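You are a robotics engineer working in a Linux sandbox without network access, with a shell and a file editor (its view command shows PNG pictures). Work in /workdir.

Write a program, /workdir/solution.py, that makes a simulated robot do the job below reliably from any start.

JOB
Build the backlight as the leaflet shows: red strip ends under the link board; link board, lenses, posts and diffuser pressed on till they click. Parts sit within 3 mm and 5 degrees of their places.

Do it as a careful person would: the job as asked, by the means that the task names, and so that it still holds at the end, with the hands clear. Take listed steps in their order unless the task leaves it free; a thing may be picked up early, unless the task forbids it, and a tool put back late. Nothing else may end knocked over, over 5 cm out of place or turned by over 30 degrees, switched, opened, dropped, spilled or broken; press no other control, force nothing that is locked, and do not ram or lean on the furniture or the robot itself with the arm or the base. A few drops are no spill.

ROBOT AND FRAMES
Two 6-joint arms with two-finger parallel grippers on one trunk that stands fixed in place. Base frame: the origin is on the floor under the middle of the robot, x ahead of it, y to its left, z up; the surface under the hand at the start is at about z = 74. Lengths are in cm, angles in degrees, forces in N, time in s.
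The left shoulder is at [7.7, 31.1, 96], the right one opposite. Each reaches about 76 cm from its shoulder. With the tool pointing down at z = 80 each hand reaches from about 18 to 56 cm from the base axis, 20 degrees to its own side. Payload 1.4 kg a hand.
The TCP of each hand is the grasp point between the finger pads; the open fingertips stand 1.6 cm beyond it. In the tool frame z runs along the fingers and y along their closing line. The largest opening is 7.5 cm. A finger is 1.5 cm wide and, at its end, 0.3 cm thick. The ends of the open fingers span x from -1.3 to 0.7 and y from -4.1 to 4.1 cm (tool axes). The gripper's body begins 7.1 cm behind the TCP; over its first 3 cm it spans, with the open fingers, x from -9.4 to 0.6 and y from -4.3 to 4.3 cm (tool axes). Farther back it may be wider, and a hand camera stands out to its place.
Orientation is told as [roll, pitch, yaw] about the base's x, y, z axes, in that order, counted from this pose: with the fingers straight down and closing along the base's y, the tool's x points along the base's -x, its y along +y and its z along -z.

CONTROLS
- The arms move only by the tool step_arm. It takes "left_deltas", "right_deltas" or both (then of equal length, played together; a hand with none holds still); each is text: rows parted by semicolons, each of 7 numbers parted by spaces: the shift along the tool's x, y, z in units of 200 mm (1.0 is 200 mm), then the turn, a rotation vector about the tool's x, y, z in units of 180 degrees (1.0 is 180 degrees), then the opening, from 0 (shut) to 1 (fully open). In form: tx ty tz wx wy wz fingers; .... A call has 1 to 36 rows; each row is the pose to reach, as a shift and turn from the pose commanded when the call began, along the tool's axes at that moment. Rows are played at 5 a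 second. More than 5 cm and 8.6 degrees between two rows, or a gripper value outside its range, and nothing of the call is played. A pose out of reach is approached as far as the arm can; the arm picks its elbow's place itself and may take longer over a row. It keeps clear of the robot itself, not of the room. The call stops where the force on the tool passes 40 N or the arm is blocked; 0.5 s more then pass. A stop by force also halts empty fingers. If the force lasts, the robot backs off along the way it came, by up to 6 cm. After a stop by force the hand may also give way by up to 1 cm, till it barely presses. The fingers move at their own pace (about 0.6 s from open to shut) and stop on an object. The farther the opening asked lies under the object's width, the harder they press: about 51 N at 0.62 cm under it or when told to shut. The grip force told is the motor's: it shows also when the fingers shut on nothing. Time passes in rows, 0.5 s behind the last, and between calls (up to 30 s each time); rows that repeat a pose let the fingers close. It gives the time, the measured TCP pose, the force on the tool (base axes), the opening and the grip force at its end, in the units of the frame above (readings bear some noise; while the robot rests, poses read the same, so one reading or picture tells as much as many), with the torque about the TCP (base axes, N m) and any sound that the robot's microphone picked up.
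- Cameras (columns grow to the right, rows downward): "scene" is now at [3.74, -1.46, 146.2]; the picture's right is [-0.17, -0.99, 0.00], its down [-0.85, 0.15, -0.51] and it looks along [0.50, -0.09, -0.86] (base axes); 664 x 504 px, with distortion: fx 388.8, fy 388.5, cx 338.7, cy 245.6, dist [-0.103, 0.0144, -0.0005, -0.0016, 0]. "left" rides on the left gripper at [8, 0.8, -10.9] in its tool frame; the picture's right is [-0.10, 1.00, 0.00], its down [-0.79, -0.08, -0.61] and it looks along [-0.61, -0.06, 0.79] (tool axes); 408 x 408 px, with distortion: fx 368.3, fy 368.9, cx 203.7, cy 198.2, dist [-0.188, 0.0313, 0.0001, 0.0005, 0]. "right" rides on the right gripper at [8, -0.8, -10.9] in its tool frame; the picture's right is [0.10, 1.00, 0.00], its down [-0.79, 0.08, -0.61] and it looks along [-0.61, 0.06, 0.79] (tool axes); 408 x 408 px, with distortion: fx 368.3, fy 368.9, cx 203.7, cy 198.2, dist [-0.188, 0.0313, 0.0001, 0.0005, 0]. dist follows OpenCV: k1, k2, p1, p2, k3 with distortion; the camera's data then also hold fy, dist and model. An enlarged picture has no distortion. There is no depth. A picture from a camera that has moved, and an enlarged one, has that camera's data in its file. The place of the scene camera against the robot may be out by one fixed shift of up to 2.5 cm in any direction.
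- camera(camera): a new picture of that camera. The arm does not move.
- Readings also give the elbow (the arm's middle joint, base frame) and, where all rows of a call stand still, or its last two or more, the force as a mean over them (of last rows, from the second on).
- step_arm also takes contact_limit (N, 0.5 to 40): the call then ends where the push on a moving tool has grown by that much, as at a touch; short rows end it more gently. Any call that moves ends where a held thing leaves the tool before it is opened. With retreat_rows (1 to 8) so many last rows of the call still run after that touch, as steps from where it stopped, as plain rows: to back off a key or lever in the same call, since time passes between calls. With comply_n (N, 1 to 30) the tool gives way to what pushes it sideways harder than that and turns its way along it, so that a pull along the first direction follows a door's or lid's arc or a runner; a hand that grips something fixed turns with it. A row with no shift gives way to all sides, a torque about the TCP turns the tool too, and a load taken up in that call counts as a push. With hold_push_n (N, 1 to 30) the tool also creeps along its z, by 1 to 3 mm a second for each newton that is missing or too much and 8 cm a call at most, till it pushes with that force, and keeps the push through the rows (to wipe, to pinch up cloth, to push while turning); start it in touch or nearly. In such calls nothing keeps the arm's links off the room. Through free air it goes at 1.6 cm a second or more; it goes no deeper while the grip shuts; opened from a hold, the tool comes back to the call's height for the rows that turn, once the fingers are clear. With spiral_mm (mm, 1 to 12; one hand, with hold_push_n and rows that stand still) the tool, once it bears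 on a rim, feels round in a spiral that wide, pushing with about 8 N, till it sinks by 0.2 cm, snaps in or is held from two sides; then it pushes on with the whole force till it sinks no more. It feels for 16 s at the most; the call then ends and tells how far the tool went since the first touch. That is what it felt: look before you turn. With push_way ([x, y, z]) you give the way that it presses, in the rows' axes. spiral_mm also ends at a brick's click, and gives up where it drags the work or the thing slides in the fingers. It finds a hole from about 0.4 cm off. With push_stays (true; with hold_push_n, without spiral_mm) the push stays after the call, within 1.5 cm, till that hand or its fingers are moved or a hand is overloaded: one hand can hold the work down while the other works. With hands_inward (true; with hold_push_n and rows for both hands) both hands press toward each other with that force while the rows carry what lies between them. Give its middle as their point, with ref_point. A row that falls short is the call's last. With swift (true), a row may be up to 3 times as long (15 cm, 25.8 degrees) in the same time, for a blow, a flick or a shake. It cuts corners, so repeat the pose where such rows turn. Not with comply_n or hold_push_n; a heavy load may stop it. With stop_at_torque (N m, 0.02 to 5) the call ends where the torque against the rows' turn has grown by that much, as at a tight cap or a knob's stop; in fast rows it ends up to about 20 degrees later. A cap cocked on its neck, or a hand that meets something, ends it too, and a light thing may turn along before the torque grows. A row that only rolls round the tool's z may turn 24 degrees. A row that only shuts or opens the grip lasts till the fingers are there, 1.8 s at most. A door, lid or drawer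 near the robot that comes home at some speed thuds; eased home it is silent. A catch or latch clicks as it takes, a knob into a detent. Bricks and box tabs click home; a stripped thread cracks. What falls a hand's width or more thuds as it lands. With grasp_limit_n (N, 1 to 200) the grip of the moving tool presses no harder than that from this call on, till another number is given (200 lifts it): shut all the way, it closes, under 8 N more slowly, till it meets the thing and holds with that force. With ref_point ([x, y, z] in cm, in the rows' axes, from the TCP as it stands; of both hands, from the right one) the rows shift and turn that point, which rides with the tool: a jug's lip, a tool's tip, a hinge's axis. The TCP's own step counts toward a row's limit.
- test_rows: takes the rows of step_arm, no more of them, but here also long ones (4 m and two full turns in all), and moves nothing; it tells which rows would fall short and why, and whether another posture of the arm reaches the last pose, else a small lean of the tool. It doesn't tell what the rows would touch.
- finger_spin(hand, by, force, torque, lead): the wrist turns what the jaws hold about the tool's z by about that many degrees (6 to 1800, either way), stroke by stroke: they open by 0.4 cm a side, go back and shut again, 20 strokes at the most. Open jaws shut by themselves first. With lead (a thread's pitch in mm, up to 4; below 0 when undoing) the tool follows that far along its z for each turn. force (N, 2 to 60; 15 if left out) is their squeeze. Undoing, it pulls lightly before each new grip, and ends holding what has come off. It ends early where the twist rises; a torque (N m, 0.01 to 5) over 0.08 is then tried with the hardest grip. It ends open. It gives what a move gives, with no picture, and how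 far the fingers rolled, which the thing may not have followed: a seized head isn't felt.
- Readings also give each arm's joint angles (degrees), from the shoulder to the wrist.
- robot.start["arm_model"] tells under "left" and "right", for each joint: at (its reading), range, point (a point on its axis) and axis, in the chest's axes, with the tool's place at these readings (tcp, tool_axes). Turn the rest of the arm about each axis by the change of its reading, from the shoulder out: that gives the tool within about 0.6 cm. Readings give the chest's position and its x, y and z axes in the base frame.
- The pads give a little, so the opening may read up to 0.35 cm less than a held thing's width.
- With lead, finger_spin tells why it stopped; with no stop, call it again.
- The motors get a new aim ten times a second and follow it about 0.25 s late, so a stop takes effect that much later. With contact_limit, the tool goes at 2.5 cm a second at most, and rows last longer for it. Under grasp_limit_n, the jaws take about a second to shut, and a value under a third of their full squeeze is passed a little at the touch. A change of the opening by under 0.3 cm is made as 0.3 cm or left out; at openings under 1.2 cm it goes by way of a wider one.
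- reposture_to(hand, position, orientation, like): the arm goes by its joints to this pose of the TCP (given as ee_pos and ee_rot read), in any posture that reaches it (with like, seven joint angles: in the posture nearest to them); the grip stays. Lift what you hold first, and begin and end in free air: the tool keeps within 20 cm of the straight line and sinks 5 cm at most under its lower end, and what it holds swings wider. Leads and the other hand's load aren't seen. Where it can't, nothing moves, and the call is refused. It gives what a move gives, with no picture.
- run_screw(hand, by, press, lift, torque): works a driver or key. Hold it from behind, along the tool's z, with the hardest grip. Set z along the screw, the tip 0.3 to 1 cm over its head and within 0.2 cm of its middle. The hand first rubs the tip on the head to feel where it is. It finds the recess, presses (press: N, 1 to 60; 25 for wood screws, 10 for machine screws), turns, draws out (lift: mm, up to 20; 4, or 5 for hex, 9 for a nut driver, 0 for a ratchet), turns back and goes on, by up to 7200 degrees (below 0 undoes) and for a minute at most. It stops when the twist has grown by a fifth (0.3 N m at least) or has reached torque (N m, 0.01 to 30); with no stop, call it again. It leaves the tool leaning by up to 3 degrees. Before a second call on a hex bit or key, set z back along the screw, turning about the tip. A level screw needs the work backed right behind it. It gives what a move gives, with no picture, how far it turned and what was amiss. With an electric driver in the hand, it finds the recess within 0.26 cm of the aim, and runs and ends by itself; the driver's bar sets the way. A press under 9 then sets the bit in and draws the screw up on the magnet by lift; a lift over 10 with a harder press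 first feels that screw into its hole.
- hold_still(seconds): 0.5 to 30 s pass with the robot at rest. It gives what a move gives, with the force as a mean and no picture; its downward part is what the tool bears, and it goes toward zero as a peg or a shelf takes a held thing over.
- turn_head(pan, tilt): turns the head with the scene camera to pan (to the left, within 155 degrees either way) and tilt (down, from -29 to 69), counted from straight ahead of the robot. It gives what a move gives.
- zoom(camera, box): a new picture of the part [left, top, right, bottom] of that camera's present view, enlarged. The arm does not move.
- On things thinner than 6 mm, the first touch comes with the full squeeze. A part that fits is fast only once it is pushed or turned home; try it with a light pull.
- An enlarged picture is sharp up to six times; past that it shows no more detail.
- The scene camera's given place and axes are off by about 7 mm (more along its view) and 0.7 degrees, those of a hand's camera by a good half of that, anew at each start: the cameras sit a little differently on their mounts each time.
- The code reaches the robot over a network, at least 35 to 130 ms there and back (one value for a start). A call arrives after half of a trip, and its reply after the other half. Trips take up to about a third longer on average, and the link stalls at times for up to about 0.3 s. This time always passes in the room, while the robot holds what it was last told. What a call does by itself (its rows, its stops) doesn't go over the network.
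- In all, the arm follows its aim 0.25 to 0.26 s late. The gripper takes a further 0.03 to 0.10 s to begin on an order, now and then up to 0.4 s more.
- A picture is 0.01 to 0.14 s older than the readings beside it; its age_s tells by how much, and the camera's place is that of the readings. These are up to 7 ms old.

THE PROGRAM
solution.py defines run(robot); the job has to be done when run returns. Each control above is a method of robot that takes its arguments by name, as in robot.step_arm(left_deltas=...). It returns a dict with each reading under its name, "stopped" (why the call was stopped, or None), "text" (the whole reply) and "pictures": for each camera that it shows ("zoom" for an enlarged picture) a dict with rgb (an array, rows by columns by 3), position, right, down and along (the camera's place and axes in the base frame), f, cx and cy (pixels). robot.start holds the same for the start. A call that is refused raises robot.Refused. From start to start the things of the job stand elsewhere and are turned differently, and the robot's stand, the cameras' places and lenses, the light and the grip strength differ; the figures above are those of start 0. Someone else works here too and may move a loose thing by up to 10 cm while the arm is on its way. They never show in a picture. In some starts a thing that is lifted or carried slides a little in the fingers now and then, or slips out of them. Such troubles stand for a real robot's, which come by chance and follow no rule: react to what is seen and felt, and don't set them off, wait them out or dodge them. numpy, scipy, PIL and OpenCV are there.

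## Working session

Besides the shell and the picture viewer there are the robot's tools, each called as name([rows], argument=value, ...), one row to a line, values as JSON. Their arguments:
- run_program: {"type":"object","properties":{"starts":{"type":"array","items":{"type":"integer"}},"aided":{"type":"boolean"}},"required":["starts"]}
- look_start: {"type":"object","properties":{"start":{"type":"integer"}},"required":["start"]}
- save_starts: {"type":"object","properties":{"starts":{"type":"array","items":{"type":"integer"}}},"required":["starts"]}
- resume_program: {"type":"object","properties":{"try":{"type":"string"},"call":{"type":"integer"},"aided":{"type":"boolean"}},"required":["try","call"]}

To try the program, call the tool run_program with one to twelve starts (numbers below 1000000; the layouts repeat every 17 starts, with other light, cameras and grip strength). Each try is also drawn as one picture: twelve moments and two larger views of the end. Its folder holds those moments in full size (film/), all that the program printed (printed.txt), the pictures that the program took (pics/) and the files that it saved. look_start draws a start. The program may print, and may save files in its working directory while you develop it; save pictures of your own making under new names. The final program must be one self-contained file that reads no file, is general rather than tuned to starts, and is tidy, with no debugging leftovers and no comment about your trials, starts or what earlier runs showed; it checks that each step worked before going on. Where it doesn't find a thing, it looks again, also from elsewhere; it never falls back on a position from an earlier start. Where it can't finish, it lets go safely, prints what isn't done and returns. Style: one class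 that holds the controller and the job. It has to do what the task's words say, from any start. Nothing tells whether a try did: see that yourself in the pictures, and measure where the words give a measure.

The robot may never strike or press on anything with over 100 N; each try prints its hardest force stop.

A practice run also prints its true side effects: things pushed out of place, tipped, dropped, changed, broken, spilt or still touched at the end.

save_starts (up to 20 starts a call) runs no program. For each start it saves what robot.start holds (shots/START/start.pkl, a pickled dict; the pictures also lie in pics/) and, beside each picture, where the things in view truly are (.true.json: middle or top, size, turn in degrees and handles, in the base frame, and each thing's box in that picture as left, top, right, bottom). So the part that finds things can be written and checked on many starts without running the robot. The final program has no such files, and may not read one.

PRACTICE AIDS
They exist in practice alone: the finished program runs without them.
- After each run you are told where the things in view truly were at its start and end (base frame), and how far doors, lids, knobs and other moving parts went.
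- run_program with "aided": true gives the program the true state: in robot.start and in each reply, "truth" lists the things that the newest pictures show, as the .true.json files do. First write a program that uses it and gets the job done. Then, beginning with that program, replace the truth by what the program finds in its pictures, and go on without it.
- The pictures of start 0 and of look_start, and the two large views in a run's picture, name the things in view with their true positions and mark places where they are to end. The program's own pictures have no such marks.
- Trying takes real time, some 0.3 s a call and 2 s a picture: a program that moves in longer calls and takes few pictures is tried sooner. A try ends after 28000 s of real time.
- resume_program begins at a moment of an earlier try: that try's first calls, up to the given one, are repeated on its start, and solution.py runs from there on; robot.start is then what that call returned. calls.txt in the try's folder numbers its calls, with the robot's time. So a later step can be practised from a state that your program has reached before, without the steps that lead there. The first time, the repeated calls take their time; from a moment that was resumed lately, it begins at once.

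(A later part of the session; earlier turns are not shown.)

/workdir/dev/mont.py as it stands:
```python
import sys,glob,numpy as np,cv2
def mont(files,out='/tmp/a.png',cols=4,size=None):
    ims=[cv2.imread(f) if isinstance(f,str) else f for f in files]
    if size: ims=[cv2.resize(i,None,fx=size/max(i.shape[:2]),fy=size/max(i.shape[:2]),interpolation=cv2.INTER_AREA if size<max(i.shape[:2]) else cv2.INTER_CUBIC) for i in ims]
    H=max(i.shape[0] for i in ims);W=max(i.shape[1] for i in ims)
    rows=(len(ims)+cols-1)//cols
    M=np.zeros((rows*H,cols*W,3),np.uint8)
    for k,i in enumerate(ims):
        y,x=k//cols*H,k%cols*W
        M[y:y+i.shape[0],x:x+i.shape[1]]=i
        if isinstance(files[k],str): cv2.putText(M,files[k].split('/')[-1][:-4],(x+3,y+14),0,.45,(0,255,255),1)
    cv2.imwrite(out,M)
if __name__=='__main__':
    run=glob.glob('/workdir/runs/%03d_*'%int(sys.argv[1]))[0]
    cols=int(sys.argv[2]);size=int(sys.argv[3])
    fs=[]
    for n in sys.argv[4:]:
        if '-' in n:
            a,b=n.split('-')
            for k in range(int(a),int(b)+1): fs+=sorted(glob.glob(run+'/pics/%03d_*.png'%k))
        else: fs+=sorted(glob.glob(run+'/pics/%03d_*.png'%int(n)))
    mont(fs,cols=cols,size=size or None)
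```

run_program(starts=[0])

```text
start 0: the program ran to its end; ended at 110 s after 149 calls; force stops 0; side effects: none; picture: runs/005_start0/film.png
truly, at the start (base frame, cm): backlight pan middle [42.7, -17.6, 75.6], turned -15.0 degrees; light strip middle [32.3, 11.0, 75.6], turned -90.0 degrees; light strip middle [37.7, 11.0, 75.6], turned -90.0 degrees; link board middle [70.8, 15.1, 74.5], turned 36.0 degrees; frosted lens middle [57.1, 23.9, 75.0], turned 65.0 degrees; frosted lens middle [37.7, 31.3, 74.5], turned -84.0 degrees; frosted lens middle [44.7, 30.5, 74.5], turned -111.0 degrees; frosted lens middle [33.2, -3.1, 74.5], turned 101.0 degrees; frosted lens middle [50.4, 14.7, 75.1], turned -47.0 degrees; frosted lens middle [65.1, 3.8, 74.5], turned -104.0 degrees; frosted lens middle [43.8, 14.0, 74.5], turned 173.0 degrees; frosted lens middle [61.7, -8.0, 74.5], turned 40.0 degrees; support post middle [36.4, 27.5, 74.6], turned -21.0 degrees; support post middle [50.2, 27.4, 74.6], turned -57.0 degrees; support post middle [43.4, 8.8, 74.6], turned 104.0 degrees; framed diffuser middle [43.4, -49.9, 75.0], turned -121.0 degrees
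truly, at the end (base frame, cm): backlight pan middle [42.7, -17.6, 75.6], turned -15.0 degrees; light strip middle [32.3, 11.0, 75.6], turned -90.0 degrees; light strip middle [37.7, 11.0, 75.6], turned -90.0 degrees; link board middle [70.8, 15.1, 74.5], turned 36.0 degrees; frosted lens middle [57.1, 23.9, 75.0], turned 65.0 degrees; frosted lens middle [37.7, 31.3, 74.5], turned -84.0 degrees; frosted lens middle [44.7, 30.5, 74.5], turned -111.0 degrees; frosted lens middle [33.2, -3.1, 74.5], turned 101.0 degrees; frosted lens middle [50.4, 14.7, 75.1], turned -47.0 degrees; frosted lens middle [65.1, 3.8, 74.5], turned -104.0 degrees; frosted lens middle [43.8, 14.0, 74.5], turned 173.0 degrees; frosted lens middle [61.7, -8.0, 74.5], turned 40.0 degrees; support post middle [36.4, 27.5, 74.6], turned -21.0 degrees; support post middle [50.2, 27.4, 74.6], turned -57.0 degrees; support post middle [43.4, 8.8, 74.6], turned 104.0 degrees; framed diffuser middle [43.4, -49.9, 75.0], turned -121.0 degrees
-17.05, 83.62] [-0.4, 0.9, 0.4] F [-0.1, 0.8, 0.8] w 7.5 0.1 q [18.8, 36.1, 0.0, 90.4, 54.4, 90.1, 18.4] None []
ax1 1 82.0 [39.86, -17.06, 83.63] [-0.4, 0.9, 0.4] F [0.4, 0.9, -0.4] w 7.5 0.0 q [18.8, 36.1, 0.0, 90.4, 54.5, 90.1, 18.4] None []
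ax1 1 82.9 [39.87, -17.03, 83.62] [-0.4, 0.9, 0.4] F [-0.8, 0.7, -0.5] w 7.5 0.0 q [18.8, 36.1, 0.0, 90.4, 54.5, 90.1, 18.4] None []
ax2 1 83.7 [39.85, -17.01, 83.64] [-0.4, 0.9, 0.4] F [-1.1, 0.6, 0.5] w 7.5 0.0 q [18.8, 36.1, 0.0, 90.4, 54.5, 90.1, 18.4] None []
ax2 1 84.5 [39.84, -17.02, 83.64] [-0.4, 0.9, 0.4] F [-0.6, 0.9, 0.0] w 7.5 0.0 q [18.8, 36.1, 0.0, 90.4, 54.6, 90.1, 18.4] None []
ax2 1 85.3 [39.83, -17.03, 83.65] [-0.4, 1.0, 0.4] F [-0.1, 0.8, -0.4] w 7.5 0.1 q [18.8, 36.1, 0.0, 90.4, 54.6, 90.1, 18.4] None []
ax2 1 86.2 [39.78, -17.05, 83.67] [-0.5, 1.1, 0.4] F [0.2, 0.3, -1.3] w 7.5 0.0 q [18.8, 36.1, 0.0, 90.4, 54.8, 90.1, 18.4] None []
ax2 1 87.0 [39.69, -17.06, 83.69] [-0.5, 1.3, 0.4] F [0.1, 0.6, -0.3] w 7.5 0.0 q [18.9, 36.1, 0.0, 90.3, 55.0, 90.1, 18.4] None []
ax2 1 87.8 [39.69, -17.09, 83.7] [-0.5, 1.3, 0.4] F [-0.8, 0.2, -0.8] w 7.5 0.0 q [18.8, 36.1, 0.0, 90.3, 55.0, 90.1, 18.4] None []
ax2 -1 88.6 [39.72, -17.11, 83.7] [-0.5, 1.3, 0.4] F [-0.6, 1.0, -0.5] w 7.5 0.1 q [18.8, 36.1, 0.0, 90.3, 55.0, 90.1, 18.4] None []
ax2 -1 89.4 [39.72, -17.11, 83.71] [-0.5, 1.3, 0.4] F [-0.4, 0.2, -1.2] w 7.5 0.0 q [18.8, 36.1, 0.0, 90.3, 55.0, 90.1, 18.4] None []
ax2 -1 90.2 [39.71, -17.04, 83.69] [-0.5, 1.3, 0.5] F [-1.0, -1.0, -0.5] w 7.5 0.0 q [18.9, 36.1, 0.0, 90.3, 55.0, 90.1, 18.4] None []
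ax2 -1 91.1 [39.74, -17.05, 83.72] [-0.5, 1.2, 0.4] F [-0.4, 0.0, -0.3] w 7.5 0.0 q [18.8, 36.1, 0.0, 90.3, 54.9, 90.1, 18.4] None []
ax2 -1 91.9 [39.75, -17.05, 83.71] [-0.5, 1.2, 0.4] F [-0.5, 0.0, -0.5] w 7.5 0.1 q [18.8, 36.1, 0.0, 90.3, 54.9, 90.1, 18.4] None []
ax2 -1 92.7 [39.78, -17.04, 83.7] [-0.5, 1.1, 0.4] F [0.3, 0.3, 0.6] w 7.5 0.1 q [18.8, 36.1, 0.0, 90.3, 54.8, 90.1, 18.4] None []
ax2 -1 93.5 [39.9, -17.04, 83.67] [-0.4, 0.8, 0.4] F [0.1, -0.1, 1.1] w 7.5 0.1 q [18.8, 36.1, 0.0, 90.3, 54.5, 90.1, 18.4] None []
ax2 -1 94.4 [39.97, -16.98, 83.62] [-0.3, 0.7, 0.4] F [0.2, 1.0, -0.3] w 7.5 0.1 q [18.8, 36.1, 0.0, 90.3, 54.3, 90.1, 18.4] None []
ax2 1 95.2 [39.96, -16.98, 83.64] [-0.3, 0.7, 0.4] F [0.2, 0.3, -0.1] w 7.5 0.0 q [18.8, 36.1, 0.0, 90.3, 54.4, 90.1, 18.4] None []
ax2 1 96.0 [39.95, -16.99, 83.65] [-0.3, 0.7, 0.4] F [0.4, 0.8, 0.0] w 7.5 0.1 q [18.8, 36.1, 0.0, 90.3, 54.4, 90.1, 18.4] None []
```

```bash
cd /workdir; cut -c1-150 runs/005_start0/printed.txt
```

```text
 9.0 [42.16, -16.59, 88.18] [0.5, -0.7, -0.2] F [-0.9, -0.5, -0.4] w 7.5 0.1 q [18.2, 36.3, 0.0, 78.9, 63.9, 89.7, 18.3] None []
 10.6 [39.99, -17.2, 83.71] [-0.1, 1.1, 0.0] F [1.4, 0.0, 0.2] w 7.5 0.1 q [18.4, 36.2, 0.0, 90.0, 54.8, 89.8, 18.4] None []
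 12.0 [37.94, -17.14, 79.77] [-0.2, 0.3, 0.3] F [1.0, 0.2, 0.3] w 7.5 0.1 q [19.5, 35.8, 0.0, 100.6, 43.9, 90.1, 19.2] None []
 14.4 [37.8, -14.99, 83.56] [-0.2, 0.3, 44.0] F [-0.2, 0.1, 0.1] w 7.5 0.0 q [27.4, 33.4, 0.0, 95.0, 51.9, 90.3, -16.6] None []
 16.9 [38.29, -13.94, 84.5] [-0.4, -0.1, 90.1] F [1.4, 0.0, 0.1] w 7.5 0.1 q [32.4, 29.7, 0.0, 98.5, 51.5, 90.2, -57.7] None []
 19.1 [36.12, -14.1, 84.0] [0.0, 0.2, 130.0] F [0.4, 0.4, 0.3] w 7.5 0.0 q [35.3, 21.2, 0.0, 112.5, 46.3, 90.2, -94.6] None []
 24.3 [38.06, -16.83, 84.16] [-0.1, -0.2, -13.6] F [1.1, 0.5, 1.0] w 7.5 0.1 q [18.6, 30.4, 0.0, 98.2, 51.3, 90.2, 32.2] None []
 26.3 [37.78, -18.09, 83.82] [-0.1, 0.1, -45.0] F [1.3, 0.3, 0.0] w 7.5 0.0 q [14.2, 26.5, 0.0, 105.1, 48.6, 90.0, 59.2] None []
 28.5 [38.1, -18.91, 84.09] [0.2, 0.1, -85.2] F [1.6, -0.5, 0.9] w 7.5 0.1 q [11.7, 20.4, 0.0, 113.3, 46.0, 90.0, 96.9] None []
 32.2 [43.64, -18.41, 84.44] [0.0, -14.8, -1.2] F [-1.5, -0.7, 0.1] w 7.5 0.0 q [17.1, 28.5, 0.0, 99.5, 37.9, 94.6, 17.7] None []
 34.2 [42.44, -16.61, 84.04] [0.0, 13.7, 0.7] F [-2.1, -0.4, 0.4] w 7.5 0.0 q [16.8, 54.7, 0.0, 60.2, 78.3, 86.2, 15.7] None []
 36.0 [41.82, -17.17, 83.31] [19.6, 1.6, -0.1] F [0.7, 0.6, -0.8] w 7.5 0.0 q [10.1, 37.8, 0.0, 90.9, 49.3, 70.4, 10.8] None []
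 38.3 [42.05, -17.04, 84.74] [-18.5, -0.9, 0.4] F [-1.4, -0.9, -0.5] w 7.5 0.1 q [24.5, 45.1, 0.0, 74.0, 67.8, 107.2, 25.3] None []
 39.9 [45.75, -18.09, 84.24] [-1.4, -0.2, -0.5] F [-2.1, -0.6, 0.3] w 7.5 0.1 q [15.5, 46.8, 0.0, 70.2, 63.2, 91.4, 16.0] None []
 43.5 [46.34, -16.02, 85.06] [0.8, 0.0, 89.5] F [1.9, -0.1, -0.3] w 7.5 0.1 q [24.4, 43.6, 0.0, 74.1, 63.1, 89.7, -65.2] None []
 49.5 [45.97, -19.7, 85.94] [-0.2, 0.6, -83.6] F [2.1, 0.2, -0.5] w 7.5 0.1 q [8.1, 34.6, 0.0, 87.1, 58.4, 89.4, 91.7] None []
 52.9 [34.08, -15.9, 86.12] [-0.1, -0.1, -1.5] F [0.9, 0.4, -0.4] w 7.5 0.1 q [23.4, 22.9, 0.0, 104.7, 52.4, 90.2, 24.9] None []
 54.8 [41.92, -17.03, 94.53] [0.2, -1.2, 0.4] F [-2.2, -0.3, -0.5] w 7.5 0.1 q [17.9, 33.8, 0.0, 68.4, 76.6, 90.2, 17.5] None []
 56.6 [40.21, -17.02, 84.38] [0.0, -0.3, 0.6] F [0.8, 0.5, 1.0] w 7.5 0.0 q [18.7, 35.0, 0.0, 90.2, 54.6, 90.1, 18.1] None []
ax0 1 57.4 [40.14, -17.03, 84.26] [-0.1, -0.1, 0.6] F [0.6, -0.2, 0.8] w 7.5 0.1 q [18.7, 35.2, 0.0, 90.2, 54.6, 90.1, 18.1] None []
ax0 1 58.2 [40.12, -17.1, 84.12] [-0.2, 0.2, 0.5] F [-0.2, 0.0, 0.2] w 7.5 0.0 q [18.6, 35.4, 0.0, 90.1, 54.6, 90.1, 18.1] None []
ax0 1 59.0 [40.08, -17.12, 83.99] [-0.3, 0.4, 0.5] F [-1.9, -0.2, 1.1] w 7.5 0.1 q [18.6, 35.7, 0.0, 90.1, 54.7, 90.1, 18.1] None []
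ax0 1 59.9 [40.13, -17.13, 83.99] [-0.2, 0.4, 0.5] F [-1.0, -0.8, 0.1] w 7.5 0.0 q [18.6, 35.8, 0.0, 89.9, 54.7, 90.1, 18.1] None []
ax0 1 60.7 [40.3, -17.06, 83.96] [-0.2, 0.2, 0.5] F [-1.0, -0.9, 1.1] w 7.5 0.0 q [18.6, 36.1, 0.0, 89.5, 54.7, 90.1, 18.1] None []
ax0 1 61.5 [40.41, -17.07, 83.95] [-0.2, 0.2, 0.5] F [-1.0, -0.2, -0.2] w 7.5 0.0 q [18.5, 36.2, 0.0, 89.3, 54.8, 90.1, 18.1] None []
ax0 -1 62.3 [40.43, -17.06, 83.96] [-0.2, 0.1, 0.5] F [-1.1, 0.0, 1.0] w 7.5 0.0 q [18.5, 36.2, 0.0, 89.3, 54.7, 90.1, 18.1] None []
ax0 -1 63.1 [40.43, -17.06, 83.95] [-0.2, 0.1, 0.5] F [-1.3, 0.0, -0.2] w 7.5 0.0 q [18.5, 36.2, 0.0, 89.3, 54.7, 90.1, 18.1] None []
ax0 -1 64.0 [40.43, -17.03, 83.96] [-0.2, 0.1, 0.5] F [0.4, -0.5, 0.8] w 7.5 0.0 q [18.6, 36.2, 0.0, 89.3, 54.7, 90.1, 18.1] None []
ax0 -1 64.8 [40.37, -17.03, 83.93] [-0.2, 0.2, 0.5] F [1.1, -0.4, 0.1] w 7.5 0.0 q [18.6, 36.2, 0.0, 89.4, 54.7, 90.1, 18.1] None []
ax0 -1 65.6 [40.14, -17.18, 83.78] [-0.3, 0.6, 0.5] F [0.7, 0.2, 0.5] w 7.5 0.0 q [18.5, 36.2, 0.0, 89.9, 54.6, 90.1, 18.1] None []
ax0 -1 66.4 [40.04, -17.1, 83.72] [-0.4, 0.7, 0.6] F [0.9, -0.3, -1.1] w 7.5 0.0 q [18.7, 36.2, 0.0, 90.0, 54.6, 90.1, 18.1] None []
ax0 -1 67.2 [39.88, -17.12, 83.63] [-0.4, 1.0, 0.6] F [0.7, -0.6, 0.7] w 7.5 0.1 q [18.7, 36.2, 0.0, 90.3, 54.6, 90.1, 18.1] None []
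ax0 -1 68.1 [39.79, -17.14, 83.54] [-0.5, 1.1, 0.6] F [1.0, 0.2, 1.0] w 7.5 0.0 q [18.7, 36.1, 0.0, 90.6, 54.5, 90.1, 18.1] None []
ax0 1 68.9 [39.79, -17.16, 83.54] [-0.5, 1.1, 0.6] F [0.1, 0.2, -0.4] w 7.5 0.0 q [18.7, 36.1, 0.0, 90.6, 54.5, 90.1, 18.1] None []
ax0 1 69.7 [39.79, -17.14, 83.54] [-0.5, 1.1, 0.6] F [1.4, 0.6, -0.7] w 7.5 0.1 q [18.7, 36.1, 0.0, 90.6, 54.5, 90.1, 18.1] None []
ax1 1 70.5 [39.79, -17.15, 83.54] [-0.5, 1.1, 0.6] F [-0.2, -0.4, 0.0] w 7.5 0.0 q [18.7, 36.2, 0.0, 90.5, 54.5, 90.1, 18.1] None []
ax1 1 71.4 [39.8, -17.04, 83.59] [-0.5, 1.1, 0.6] F [-2.0, -0.9, -0.4] w 7.5 0.1 q [18.9, 36.2, 0.0, 90.4, 54.6, 90.1, 18.3] None []
ax1 1 72.2 [39.81, -16.96, 83.61] [-0.4, 1.0, 0.6] F [0.7, 0.0, -0.9] w 7.5 0.1 q [19.0, 36.1, 0.0, 90.4, 54.5, 90.1, 18.3] None []
ax1 1 73.0 [39.81, -16.96, 83.6] [-0.4, 1.0, 0.6] F [0.9, 0.4, 0.3] w 7.5 0.0 q [19.0, 36.1, 0.0, 90.4, 54.5, 90.1, 18.3] None []
ax1 1 73.8 [39.78, -16.86, 83.6] [-0.4, 1.0, 0.6] F [-0.5, -1.5, 0.4] w 7.5 0.1 q [19.1, 36.1, 0.0, 90.4, 54.5, 90.1, 18.5] None []
ax1 1 74.6 [39.73, -16.75, 83.63] [-0.4, 1.0, 0.6] F [0.2, -1.8, 0.8] w 7.5 0.0 q [19.3, 36.1, 0.0, 90.4, 54.5, 90.1, 18.6] None []
ax1 -1 75.5 [39.74, -16.75, 83.63] [-0.4, 1.0, 0.6] F [-0.3, -0.8, -0.1] w 7.5 0.1 q [19.3, 36.1, 0.0, 90.4, 54.5, 90.1, 18.6] None []
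ax1 -1 76.3 [39.75, -16.79, 83.63] [-0.4, 1.0, 0.6] F [-0.8, -0.5, 0.5] w 7.5 0.0 q [19.2, 36.1, 0.0, 90.4, 54.5, 90.1, 18.6] None []
ax1 -1 77.1 [39.78, -16.84, 83.62] [-0.4, 0.9, 0.5] F [0.6, 0.4, -0.7] w 7.5 0.0 q [19.1, 36.1, 0.0, 90.4, 54.5, 90.1, 18.6] None []
ax1 -1 77.9 [39.79, -16.87, 83.62] [-0.4, 1.0, 0.5] F [-1.0, -0.2, -1.1] w 7.5 0.2 q [19.1, 36.1, 0.0, 90.4, 54.5, 90.1, 18.6] None []
ax1 -1 78.8 [39.83, -16.92, 83.62] [-0.4, 0.9, 0.4] F [-0.1, 0.2, -0.3] w 7.5 0.1 q [19.0, 36.1, 0.0, 90.4, 54.5, 90.1, 18.5] None []
ax1 -1 79.6 [39.83, -16.95, 83.63] [-0.4, 0.9, 0.4] F [0.6, 0.4, -0.4] w 7.5 0.0 q [18.9, 36.1, 0.0, 90.4, 54.5, 90.1, 18.5] None []
ax1 -1 80.4 [39.86, -17.02, 83.6] [-0.4, 0.9, 0.4] F [0.2, 0.8, -0.7] w 7.5 0.0 q [18.9, 36.1, 0.0, 90.4, 54.5, 90.1, 18.5] None []
ax1 -1 81.2 [39.89, -17.05, 83.62] [-0.4, 0.9, 0.4] F [-0.1, 0.8, 0.8] w 7.5 0.1 q [18.8, 36.1, 0.0, 90.4, 54.4, 90.1, 18.4] None []
ax1 1 82.0 [39.86, -17.06, 83.63] [-0.4, 0.9, 0.4] F [0.4, 0.9, -0.4] w 7.5 0.0 q [18.8, 36.1, 0.0, 90.4, 54.5, 90.1, 18.4] None []
ax1 1 82.9 [39.87, -17.03, 83.62] [-0.4, 0.9, 0.4] F [-0.8, 0.7, -0.5] w 7.5 0.0 q [18.8, 36.1, 0.0, 90.4, 54.5, 90.1, 18.4] None []
ax2 1 83.7 [39.85, -17.01, 83.64] [-0.4, 0.9, 0.4] F [-1.1, 0.6, 0.5] w 7.5 0.0 q [18.8, 36.1, 0.0, 90.4, 54.5, 90.1, 18.4] None []
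ax2 1 84.5 [39.84, -17.02, 83.64] [-0.4, 0.9, 0.4] F [-0.6, 0.9, 0.0] w 7.5 0.0 q [18.8, 36.1, 0.0, 90.4, 54.6, 90.1, 18.4] None []
ax2 1 85.3 [39.83, -17.03, 83.65] [-0.4, 1.0, 0.4] F [-0.1, 0.8, -0.4] w 7.5 0.1 q [18.8, 36.1, 0.0, 90.4, 54.6, 90.1, 18.4] None []
ax2 1 86.2 [39.78, -17.05, 83.67] [-0.5, 1.1, 0.4] F [0.2, 0.3, -1.3] w 7.5 0.0 q [18.8, 36.1, 0.0, 90.4, 54.8, 90.1, 18.4] None []
ax2 1 87.0 [39.69, -17.06, 83.69] [-0.5, 1.3, 0.4] F [0.1, 0.6, -0.3] w 7.5 0.0 q [18.9, 36.1, 0.0, 90.3, 55.0, 90.1, 18.4] None []
ax2 1 87.8 [39.69, -17.09, 83.7] [-0.5, 1.3, 0.4] F [-0.8, 0.2, -0.8] w 7.5 0.0 q [18.8, 36.1, 0.0, 90.3, 55.0, 90.1, 18.4] None []
ax2 -1 88.6 [39.72, -17.11, 83.7] [-0.5, 1.3, 0.4] F [-0.6, 1.0, -0.5] w 7.5 0.1 q [18.8, 36.1, 0.0, 90.3, 55.0, 90.1, 18.4] None []
ax2 -1 89.4 [39.72, -17.11, 83.71] [-0.5, 1.3, 0.4] F [-0.4, 0.2, -1.2] w 7.5 0.0 q [18.8, 36.1, 0.0, 90.3, 55.0, 90.1, 18.4] None []
ax2 -1 90.2 [39.71, -17.04, 83.69] [-0.5, 1.3, 0.5] F [-1.0, -1.0, -0.5] w 7.5 0.0 q [18.9, 36.1, 0.0, 90.3, 55.0, 90.1, 18.4] None []
ax2 -1 91.1 [39.74, -17.05, 83.72] [-0.5, 1.2, 0.4] F [-0.4, 0.0, -0.3] w 7.5 0.0 q [18.8, 36.1, 0.0, 90.3, 54.9, 90.1, 18.4] None []
ax2 -1 91.9 [39.75, -17.05, 83.71] [-0.5, 1.2, 0.4] F [-0.5, 0.0, -0.5] w 7.5 0.1 q [18.8, 36.1, 0.0, 90.3, 54.9, 90.1, 18.4] None []
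ax2 -1 92.7 [39.78, -17.04, 83.7] [-0.5, 1.1, 0.4] F [0.3, 0.3, 0.6] w 7.5 0.1 q [18.8, 36.1, 0.0, 90.3, 54.8, 90.1, 18.4] None []
ax2 -1 93.5 [39.9, -17.04, 83.67] [-0.4, 0.8, 0.4] F [0.1, -0.1, 1.1] w 7.5 0.1 q [18.8, 36.1, 0.0, 90.3, 54.5, 90.1, 18.4] None []
ax2 -1 94.4 [39.97, -16.98, 83.62] [-0.3, 0.7, 0.4] F [0.2, 1.0, -0.3] w 7.5 0.1 q [18.8, 36.1, 0.0, 90.3, 54.3, 90.1, 18.4] None []
ax2 1 95.2 [39.96, -16.98, 83.64] [-0.3, 0.7, 0.4] F [0.2, 0.3, -0.1] w 7.5 0.0 q [18.8, 36.1, 0.0, 90.3, 54.4, 90.1, 18.4] None []
ax2 1 96.0 [39.95, -16.99, 83.65] [-0.3, 0.7, 0.4] F [0.4, 0.8, 0.0] w 7.5 0.1 q [18.8, 36.1, 0.0, 90.3, 54.4, 90.1, 18.4] None []
```

```bash
cd /workdir; cat > dev/v0.py <<'E'
import numpy as np,cv2,pickle,glob
from scipy.spatial.transform import Rotation as Ro
from scipy.optimize import least_squares
np.set_printoptions(precision=3,suppress=True,linewidth=170)
DOWN=np.diag([-1.,1,-1])
def load(n): return pickle.load(open(glob.glob('/workdir/runs/%03d_*/log.pkl'%n)[0],'rb'))
def pics(log):
    last=None;out=[]
    for name,k,r in log:
        if 'left_ee_pos' in r: last=r
        for c,p in r['pictures'].items(): out.append((k.get('camera'),p,last))
    return out
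def camRt(p):
    R=np.array([p['right'],p['down'],p['along']]).T
    u,_,v=np.linalg.svd(R);return u@v,np.array(p['position'],float)
def proj(p,X,R=None,t=None):
    if R is None: R,t=camRt(p)
    Y=(np.asarray(X,float)-t)@R
    x,y=Y[...,0]/Y[...,2],Y[...,1]/Y[...,2]
    if 'dist' in p:
        k1,k2,p1,p2,k3=p['dist'];r2=x*x+y*y;g=1+k1*r2+k2*r2*r2
        x,y=x*g+2*p1*x*y+p2*(r2+2*x*x),y*g+p1*(r2+2*y*y)+2*p2*x*y
    return np.stack([p['f']*x+p['cx'],p.get('fy',p['f'])*y+p['cy']],-1)
def ray(p,uv,R=None):
    if R is None: R,t=camRt(p)
    K=np.array([[p['f'],0,p['cx']],[0,p.get('fy',p['f']),p['cy']],[0,0,1]])
    n=cv2.undistortPointsIter(np.asarray(uv,float).reshape(-1,1,2),K,np.array(p.get('dist',np.zeros(5)),float),None,None,(3,30,1e-9)).reshape(-1,2)
    return np.c_[n,np.ones(len(n))]@R.T
def plane(p,uv,z,R=None,t=None):
    if R is None: R,t=camRt(p)
    d=ray(p,uv,R);return t+d*((z-t[2])/d[:,2])[:,None]
def pinblobs(rgb):
    f=rgb.astype(np.float32);out=[]
    yel=(f[...,0]-f[...,2])/(f.sum(2)/3+20)
    n,lab,st,ce=cv2.connectedComponentsWithStats((cv2.GaussianBlur(yel,(0,0),.7)>0.35).astype(np.uint8))
    for i in range(1,n):
        if 12<st[i,4]<600 and max(st[i,2:4])<2*min(st[i,2:4]): out.append((*ce[i],0))
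    g=f.mean(2);bg=cv2.medianBlur(rgb,31).astype(np.float32).mean(2)
    n,lab,st,ce=cv2.connectedComponentsWithStats((g<0.6*bg).astype(np.uint8))
    for i in range(1,n):
        if 12<st[i,4]<400 and max(st[i,2:4])<2*min(st[i,2:4]) and st[i,4]>.6*st[i,2]*st[i,3] and yel[lab==i].mean()<.15: out.append((*ce[i],1))
    return np.array(out).reshape(-1,3)
E
cat > dev/a1.py <<'E'
from v0 import *
st,log=load(5);P=pics(log)
c,p,_=P[1]
B=pinblobs(p['rgb']);X=plane(p,B[:,:2],75.0)
Rz=Ro.from_euler('z',-15,degrees=True).as_matrix()
print(np.c_[(X-[42.7,-17.6,74])@Rz,B])
cv2.imwrite('/tmp/a.png',cv2.resize(p['rgb'][...,::-1],None,fx=2,fy=2))
from mont import mont
mont([q['rgb'][...,::-1] for c,q,_ in P[-4:]],'/tmp/b.png',cols=2,size=664)
E
cd dev; python3 a1.py
```

```text
[[ 10.698  -2.154   1.    389.5    73.667   0.   ]
 [ 10.912   6.536   1.    252.537  80.415   0.   ]
 [ -5.405  -1.917   1.    411.891 298.391   0.   ]
 [ -5.233   6.737   1.    261.867 307.156   0.   ]
 [ -4.735  20.384   1.     23.248 317.583   0.   ]
 [ -7.372   0.635   1.    370.861 332.367   0.   ]
 [ -7.299   4.193   1.    308.378 336.037   0.   ]
 [ -6.211  20.047   1.     28.279 340.326   0.   ]
 [-11.67   18.612   1.     51.146 427.948   0.   ]
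 [ 11.977   2.189   1.    319.869  62.25    1.   ]
 [  4.957   2.304   1.    326.    154.      1.   ]
 [ -2.052   2.393   1.    333.086 253.462   1.   ]
 [-12.388  21.182   1.      3.333 443.984   1.   ]]
```

View /tmp/b.png

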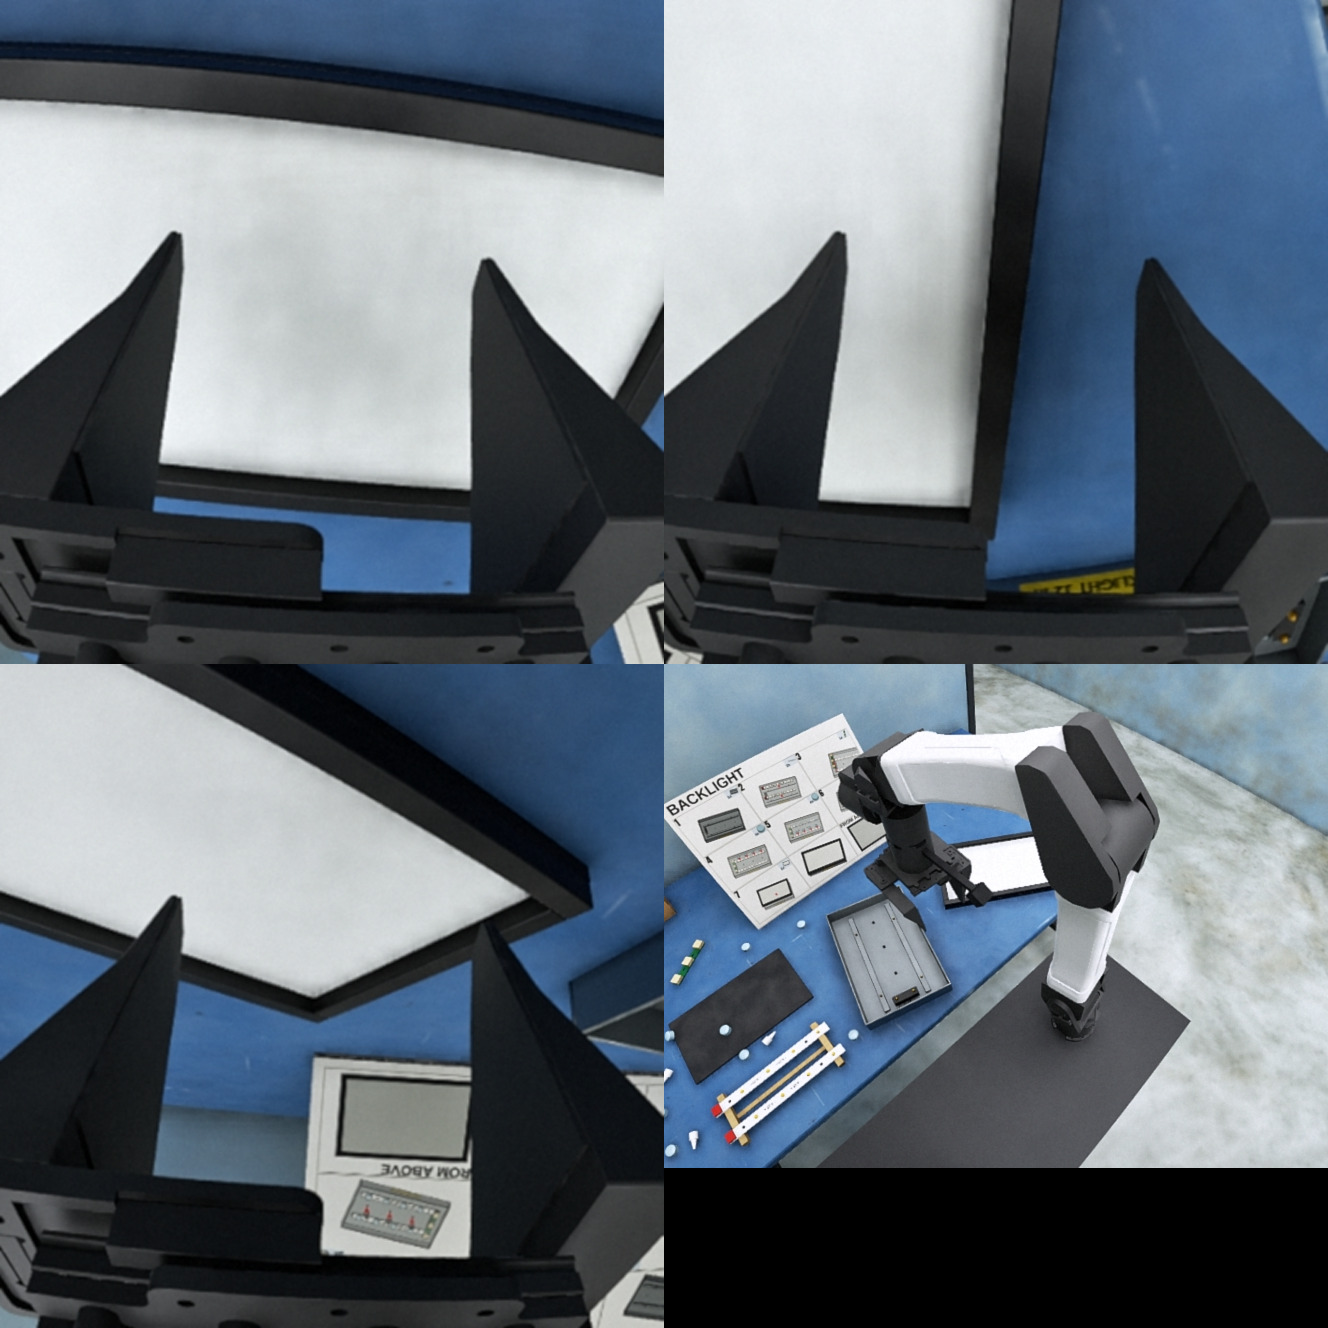

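```bash
cd /workdir/dev; cat > a2.py <<'E'
from v0 import *
st,log=load(5);P=pics(log)
M=np.array([[-8.4,-4.3,1.],[-8.4,4.3,1],[7.6,-4.3,1],[7.6,4.3,1],[-10.8,-1.75,1.5],[-10.8,1.75,1.5],[-5,0,.5],[2,0,.5],[9,0,.5]]);kind=np.array([0]*6+[1]*3)
Rz=Ro.from_euler('z',-15,degrees=True).as_matrix();c0=np.array([42.7,-17.6,74])
W=lambda M:M@Rz.T+c0
V=[]
for k,(c,p,last) in enumerate(P[2:-4]):
    B=pinblobs(p['rgb']);U=proj(p,W(M))
    best=None
    for i in range(9):
        for b in B[B[:,2]==kind[i]]:
            s=b[:2]-U[i]
            if np.linalg.norm(s)>60: continue
            D=np.linalg.norm(U[:,None]+s-B[None,:,:2],axis=2)+1e3*(kind[:,None]!=B[None,:,2])
            m=D.min(1)<16;sc=m.sum()-D.min(1)[m].sum()/100
            if best is None or sc>best[0]: best=(sc,np.where(m)[0],B[D.argmin(1)[m],:2])
    if best and len(best[1])>=4: V.append((k,p,last,best[1],best[2]))
    else: print(k,'few')
def cam(p,x):
    R,t=camRt(p);return Ro.from_rotvec(x[3:]).as_matrix()@R,t+x[:3]
def res(x):
    m=M+x[:27].reshape(9,3);r=[x[:27]*.3, [(m[0,1]+m[1,1]+m[2,1]+m[3,1])*100,(m[2,1]-m[0,1]+m[3,1]-m[1,1])*100,(m[0,2]-1)*100,(m[1,2]-1)*100,(m[2,2]-1)*100,(m[2,0]-7.6)*100,(m[0,0]+8.4)*100]]
    for j,(k,p,l,idx,uv) in enumerate(V[:22]):
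        y=x[27+6*j:33+6*j];R,t=cam(p,y)
        r+=[(proj(p,W(m[idx]),R,t)-uv).ravel(),y*[.1,.1,.1,1,1,1]]
    return np.concatenate(r)
s=least_squares(res,np.zeros(27+6*22),loss='soft_l1',f_scale=.5)
m=M+s.x[:27].reshape(9,3);print(m,np.median(abs(s.fun)))
out=[]
for k,p,l,idx,uv in V:
    f=lambda y:np.r_[(proj(p,W(m[idx]),*cam(p,y))-uv).ravel(),y*[.1,.1,.1,1,1,1]]
    s=least_squares(f,np.zeros(6));R,t=cam(p,s.x);R0,t0=camRt(p)
    tcp=np.array(l['right_ee_pos']);tc=R@R0.T@(tcp-t0)+t
    Rt=Ro.from_euler('xyz',l['right_ee_rot'],degrees=True).as_matrix()@DOWN
    print(k,len(idx),'%.2f'%np.abs(s.fun[:-6]).max(),np.round(tc-tcp,2),np.round(np.degrees(s.x[3:]),1),np.round(Rt.T@np.degrees(s.x[3:]),1),l['right_joint angles'])
    out.append((k,p,l,idx,uv,R,t))
pickle.dump((m,out),open('/tmp/a2.pkl','wb'))
E
python3 a2.py
```

```text
17 few
[[ -8.4    -4.336   1.   ]
 [ -8.404   4.336   1.   ]
 [  7.6    -4.341   1.   ]
 [  7.591   4.341   1.04 ]
 [-10.77   -1.765   1.811]
 [-10.776   1.751   1.792]
 [ -4.789   0.006   0.351]
 [  2.219   0.008   0.35 ]
 [  9.245   0.012   0.349]] 0.025773431671339116
0 5 0.38 [-0.08 -0.35  1.07] [-0.2 -0.7  0.8] [ 0.2 -0.7 -0.8] [18.2, 36.3, 0.0, 78.9, 63.9, 89.7, 18.3]
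1 5 0.07 [ 0.06 -0.26  0.7 ] [-1.1 -0.6  0.5] [ 1.1 -0.6 -0.5] [18.4, 36.2, 0.0, 90.0, 54.8, 89.8, 18.4]
2 7 0.12 [ 0.02 -0.35  0.57] [-1.1 -0.5  0.4] [ 1.1 -0.5 -0.4] [19.5, 35.8, 0.0, 100.6, 43.9, 90.1, 19.2]
3 6 0.19 [ 0.12 -0.53  0.75] [-0.8 -0.7  0.3] [ 1.   0.1 -0.3] [27.4, 33.4, 0.0, 95.0, 51.9, 90.3, -16.6]
4 7 0.10 [ 0.29 -0.56  0.87] [-1.7 -0.4  0.2] [ 0.4  1.7 -0.2] [32.4, 29.7, 0.0, 98.5, 51.5, 90.2, -57.7]
5 5 0.08 [ 0.45 -0.61  0.92] [-1.5 -0.5  0.2] [-0.6  1.5 -0.2] [35.3, 21.2, 0.0, 112.5, 46.3, 90.2, -94.6]
6 7 0.10 [-0.07 -0.1   0.68] [-1.4 -0.8  0.7] [ 1.2 -1.2 -0.7] [18.6, 30.4, 0.0, 98.2, 51.3, 90.2, 32.2]
7 5 0.14 [ 0.03 -0.01  0.67] [-1.9 -0.5  0.6] [ 1.  -1.7 -0.6] [14.2, 26.5, 0.0, 105.1, 48.6, 90.0, 59.2]
8 6 0.12 [ 0.13 -0.    0.61] [-2.  -0.6  0.7] [-0.4 -2.  -0.7] [11.7, 20.4, 0.0, 113.3, 46.0, 90.0, 96.9]
9 4 0.10 [-0.1  -0.43  0.74] [-0.8 -0.4  0.1] [ 0.7 -0.4 -0.3] [17.1, 28.5, 0.0, 99.5, 37.9, 94.6, 17.7]
10 5 0.10 [ 0.4  -0.15  0.74] [-0.9 -1.1  1. ] [ 1.1 -1.1 -0.7] [16.8, 54.7, 0.0, 60.2, 78.3, 86.2, 15.7]
11 4 0.15 [-0.02 -0.39  0.49] [-1.2 -0.2  0.4] [ 1.2 -0.  -0.4] [10.1, 37.8, 0.0, 90.9, 49.3, 70.4, 10.8]
12 5 0.13 [0.32 0.01 0.9 ] [-0.9 -0.9  0.7] [ 0.8 -1.  -0.4] [24.5, 45.1, 0.0, 74.0, 67.8, 107.2, 25.3]
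13 4 0.04 [ 0.16 -0.11  0.8 ] [-1.4 -0.6  0.5] [ 1.4 -0.6 -0.5] [15.5, 46.8, 0.0, 70.2, 63.2, 91.4, 16.0]
14 6 0.14 [ 0.47 -0.52  0.92] [-1.6 -0.3  0.2] [ 0.3  1.6 -0.2] [24.4, 43.6, 0.0, 74.1, 63.1, 89.7, -65.2]
15 5 0.10 [0.31 0.09 0.71] [-1.8 -0.5  0.8] [-0.3 -1.8 -0.8] [8.1, 34.6, 0.0, 87.1, 58.4, 89.4, 91.7]
16 8 0.15 [-0.08 -0.29  0.79] [-1.5 -0.7  0.3] [ 1.4 -0.7 -0.3] [23.4, 22.9, 0.0, 104.7, 52.4, 90.2, 24.9]
18 5 0.06 [ 0.07 -0.34  0.75] [-1.3 -0.8  0.3] [ 1.3 -0.8 -0.3] [18.7, 35.0, 0.0, 90.2, 54.6, 90.1, 18.1]
19 5 0.08 [ 0.07 -0.39  0.73] [-0.9 -0.9  0.3] [ 0.9 -0.9 -0.3] [18.7, 35.2, 0.0, 90.2, 54.6, 90.1, 18.1]
20 5 0.10 [ 0.07 -0.31  0.81] [-1.2 -0.6  0.5] [ 1.2 -0.6 -0.5] [18.6, 35.4, 0.0, 90.1, 54.6, 90.1, 18.1]
21 5 0.09 [ 0.08 -0.33  0.75] [-1.  -0.8  0.5] [ 1.  -0.8 -0.5] [18.6, 35.7, 0.0, 90.1, 54.7, 90.1, 18.1]
22 5 0.16 [ 0.03 -0.22  0.8 ] [-1.4 -0.8  0.5] [ 1.4 -0.8 -0.5] [18.6, 35.8, 0.0, 89.9, 54.7, 90.1, 18.1]
23 5 0.07 [ 0.06 -0.31  0.77] [-1.  -1.   0.5] [ 1.1 -0.9 -0.5] [18.6, 36.1, 0.0, 89.5, 54.7, 90.1, 18.1]
24 5 0.11 [ 0.05 -0.34  0.79] [-0.6 -0.8  0.6] [ 0.7 -0.8 -0.6] [18.5, 36.2, 0.0, 89.3, 54.8, 90.1, 18.1]
25 5 0.15 [ 0.04 -0.29  0.78] [-1.  -0.8  0.6] [ 1.  -0.8 -0.6] [18.5, 36.2, 0.0, 89.3, 54.7, 90.1, 18.1]
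26 5 0.12 [ 0.04 -0.3   0.78] [-0.9 -0.7  0.6] [ 0.9 -0.7 -0.6] [18.5, 36.2, 0.0, 89.3, 54.7, 90.1, 18.1]
27 5 0.15 [ 0.04 -0.37  0.77] [-0.8 -0.7  0.5] [ 0.8 -0.7 -0.5] [18.6, 36.2, 0.0, 89.3, 54.7, 90.1, 18.1]
28 5 0.15 [ 0.   -0.38  0.72] [-0.6 -1.   0.5] [ 0.6 -1.  -0.5] [18.6, 36.2, 0.0, 89.4, 54.7, 90.1, 18.1]
29 5 0.07 [ 0.09 -0.29  0.8 ] [-1.  -0.8  0.6] [ 1.  -0.8 -0.6] [18.5, 36.2, 0.0, 89.9, 54.6, 90.1, 18.1]
30 5 0.14 [ 0.06 -0.34  0.71] [-1.2 -0.7  0.4] [ 1.2 -0.7 -0.4] [18.7, 36.2, 0.0, 90.0, 54.6, 90.1, 18.1]
31 5 0.08 [ 0.08 -0.3   0.72] [-1.5 -0.7  0.4] [ 1.5 -0.7 -0.4] [18.7, 36.2, 0.0, 90.3, 54.6, 90.1, 18.1]
32 5 0.14 [ 0.07 -0.4   0.69] [-1.1 -0.7  0.5] [ 1.1 -0.7 -0.4] [18.7, 36.1, 0.0, 90.6, 54.5, 90.1, 18.1]
33 5 0.09 [ 0.04 -0.41  0.68] [-0.8 -0.8  0.5] [ 0.9 -0.8 -0.5] [18.7, 36.1, 0.0, 90.6, 54.5, 90.1, 18.1]
34 5 0.12 [ 0.05 -0.4   0.69] [-1.  -0.8  0.5] [ 1.  -0.8 -0.4] [18.7, 36.1, 0.0, 90.6, 54.5, 90.1, 18.1]
35 5 0.08 [ 0.04 -0.38  0.67] [-1.  -0.9  0.4] [ 1.  -0.9 -0.4] [18.7, 36.2, 0.0, 90.5, 54.5, 90.1, 18.1]
36 5 0.16 [ 0.14 -0.41  0.72] [-1.  -0.9  0.4] [ 1.  -0.8 -0.4] [18.9, 36.2, 0.0, 90.4, 54.6, 90.1, 18.3]
37 5 0.12 [ 0.09 -0.4   0.68] [-1.  -0.8  0.4] [ 1.  -0.8 -0.4] [19.0, 36.1, 0.0, 90.4, 54.5, 90.1, 18.3]
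38 5 0.15 [ 0.09 -0.44  0.69] [-0.8 -0.9  0.4] [ 0.8 -0.9 -0.4] [19.0, 36.1, 0.0, 90.4, 54.5, 90.1, 18.3]
39 5 0.14 [ 0.1  -0.38  0.7 ] [-1.1 -0.8  0.4] [ 1.1 -0.8 -0.4] [19.1, 36.1, 0.0, 90.4, 54.5, 90.1, 18.5]
40 5 0.15 [ 0.08 -0.5   0.75] [-0.5 -0.8  0.5] [ 0.5 -0.8 -0.5] [19.3, 36.1, 0.0, 90.4, 54.5, 90.1, 18.6]
41 5 0.03 [ 0.09 -0.48  0.74] [-0.5 -0.8  0.5] [ 0.5 -0.8 -0.5] [19.3, 36.1, 0.0, 90.4, 54.5, 90.1, 18.6]
42 5 0.02 [ 0.07 -0.4   0.73] [-0.8 -0.8  0.5] [ 0.8 -0.8 -0.5] [19.2, 36.1, 0.0, 90.4, 54.5, 90.1, 18.6]
43 5 0.03 [ 0.05 -0.34  0.71] [-0.9 -0.8  0.6] [ 0.9 -0.8 -0.5] [19.1, 36.1, 0.0, 90.4, 54.5, 90.1, 18.6]
44 5 0.12 [ 0.05 -0.28  0.72] [-1.1 -0.8  0.6] [ 1.1 -0.8 -0.5] [19.1, 36.1, 0.0, 90.4, 54.5, 90.1, 18.6]
45 5 0.11 [ 0.02 -0.21  0.71] [-1.1 -0.7  0.6] [ 1.1 -0.7 -0.6] [19.0, 36.1, 0.0, 90.4, 54.5, 90.1, 18.5]
46 5 0.15 [ 0.02 -0.19  0.7 ] [-1.  -0.8  0.7] [ 1.1 -0.8 -0.7] [18.9, 36.1, 0.0, 90.4, 54.5, 90.1, 18.5]
47 5 0.09 [ 0.01 -0.17  0.7 ] [-1.2 -0.7  0.7] [ 1.2 -0.7 -0.7] [18.9, 36.1, 0.0, 90.4, 54.5, 90.1, 18.5]
48 5 0.16 [-0.02 -0.16  0.73] [-1.1 -0.7  0.7] [ 1.1 -0.7 -0.7] [18.8, 36.1, 0.0, 90.4, 54.4, 90.1, 18.4]
49 5 0.09 [-0.   -0.27  0.73] [-0.7 -0.8  0.7] [ 0.7 -0.8 -0.7] [18.8, 36.1, 0.0, 90.4, 54.5, 90.1, 18.4]
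50 5 0.15 [ 0.   -0.24  0.72] [-1.  -0.7  0.6] [ 1.  -0.7 -0.6] [18.8, 36.1, 0.0, 90.4, 54.5, 90.1, 18.4]
51 5 0.20 [ 0.02 -0.29  0.72] [-0.9 -0.8  0.6] [ 0.9 -0.8 -0.6] [18.8, 36.1, 0.0, 90.4, 54.5, 90.1, 18.4]
52 5 0.10 [ 0.03 -0.26  0.71] [-1.  -0.8  0.6] [ 1.  -0.8 -0.6] [18.8, 36.1, 0.0, 90.4, 54.6, 90.1, 18.4]
53 5 0.15 [ 0.07 -0.23  0.74] [-1.  -0.8  0.7] [ 1.  -0.8 -0.6] [18.8, 36.1, 0.0, 90.4, 54.6, 90.1, 18.4]
54 5 0.10 [ 0.06 -0.31  0.72] [-0.5 -0.9  0.7] [ 0.6 -0.9 -0.7] [18.8, 36.1, 0.0, 90.4, 54.8, 90.1, 18.4]
55 5 0.14 [ 0.08 -0.16  0.72] [-1.6 -0.7  0.6] [ 1.6 -0.7 -0.5] [18.9, 36.1, 0.0, 90.3, 55.0, 90.1, 18.4]
56 5 0.08 [ 0.07 -0.19  0.72] [-1.3 -0.7  0.6] [ 1.3 -0.7 -0.6] [18.8, 36.1, 0.0, 90.3, 55.0, 90.1, 18.4]
57 5 0.13 [ 0.03 -0.2   0.71] [-1.2 -0.9  0.6] [ 1.2 -0.9 -0.6] [18.8, 36.1, 0.0, 90.3, 55.0, 90.1, 18.4]
58 5 0.10 [ 0.02 -0.22  0.7 ] [-1.  -0.9  0.6] [ 1.1 -0.9 -0.6] [18.8, 36.1, 0.0, 90.3, 55.0, 90.1, 18.4]
59 5 0.05 [ 0.05 -0.26  0.71] [-1.  -0.8  0.6] [ 1.  -0.8 -0.6] [18.9, 36.1, 0.0, 90.3, 55.0, 90.1, 18.4]
60 5 0.07 [ 0.01 -0.27  0.72] [-0.9 -0.8  0.6] [ 1.  -0.8 -0.6] [18.8, 36.1, 0.0, 90.3, 54.9, 90.1, 18.4]
61 5 0.12 [-0.   -0.3   0.71] [-0.8 -0.9  0.6] [ 0.8 -0.9 -0.5] [18.8, 36.1, 0.0, 90.3, 54.9, 90.1, 18.4]
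62 5 0.12 [ 0.01 -0.29  0.74] [-1.  -0.8  0.6] [ 1.  -0.8 -0.6] [18.8, 36.1, 0.0, 90.3, 54.8, 90.1, 18.4]
63 5 0.08 [ 0.01 -0.25  0.74] [-1.  -0.8  0.6] [ 1.  -0.8 -0.6] [18.8, 36.1, 0.0, 90.3, 54.5, 90.1, 18.4]
64 5 0.10 [ 0.01 -0.22  0.73] [-1.2 -0.7  0.5] [ 1.2 -0.7 -0.5] [18.8, 36.1, 0.0, 90.3, 54.3, 90.1, 18.4]
65 5 0.11 [ 0.02 -0.2   0.71] [-1.2 -0.8  0.6] [ 1.2 -0.8 -0.5] [18.8, 36.1, 0.0, 90.3, 54.4, 90.1, 18.4]
66 5 0.06 [ 0.03 -0.18  0.7 ] [-1.3 -0.8  0.6] [ 1.3 -0.8 -0.5] [18.8, 36.1, 0.0, 90.3, 54.4, 90.1, 18.4]
```

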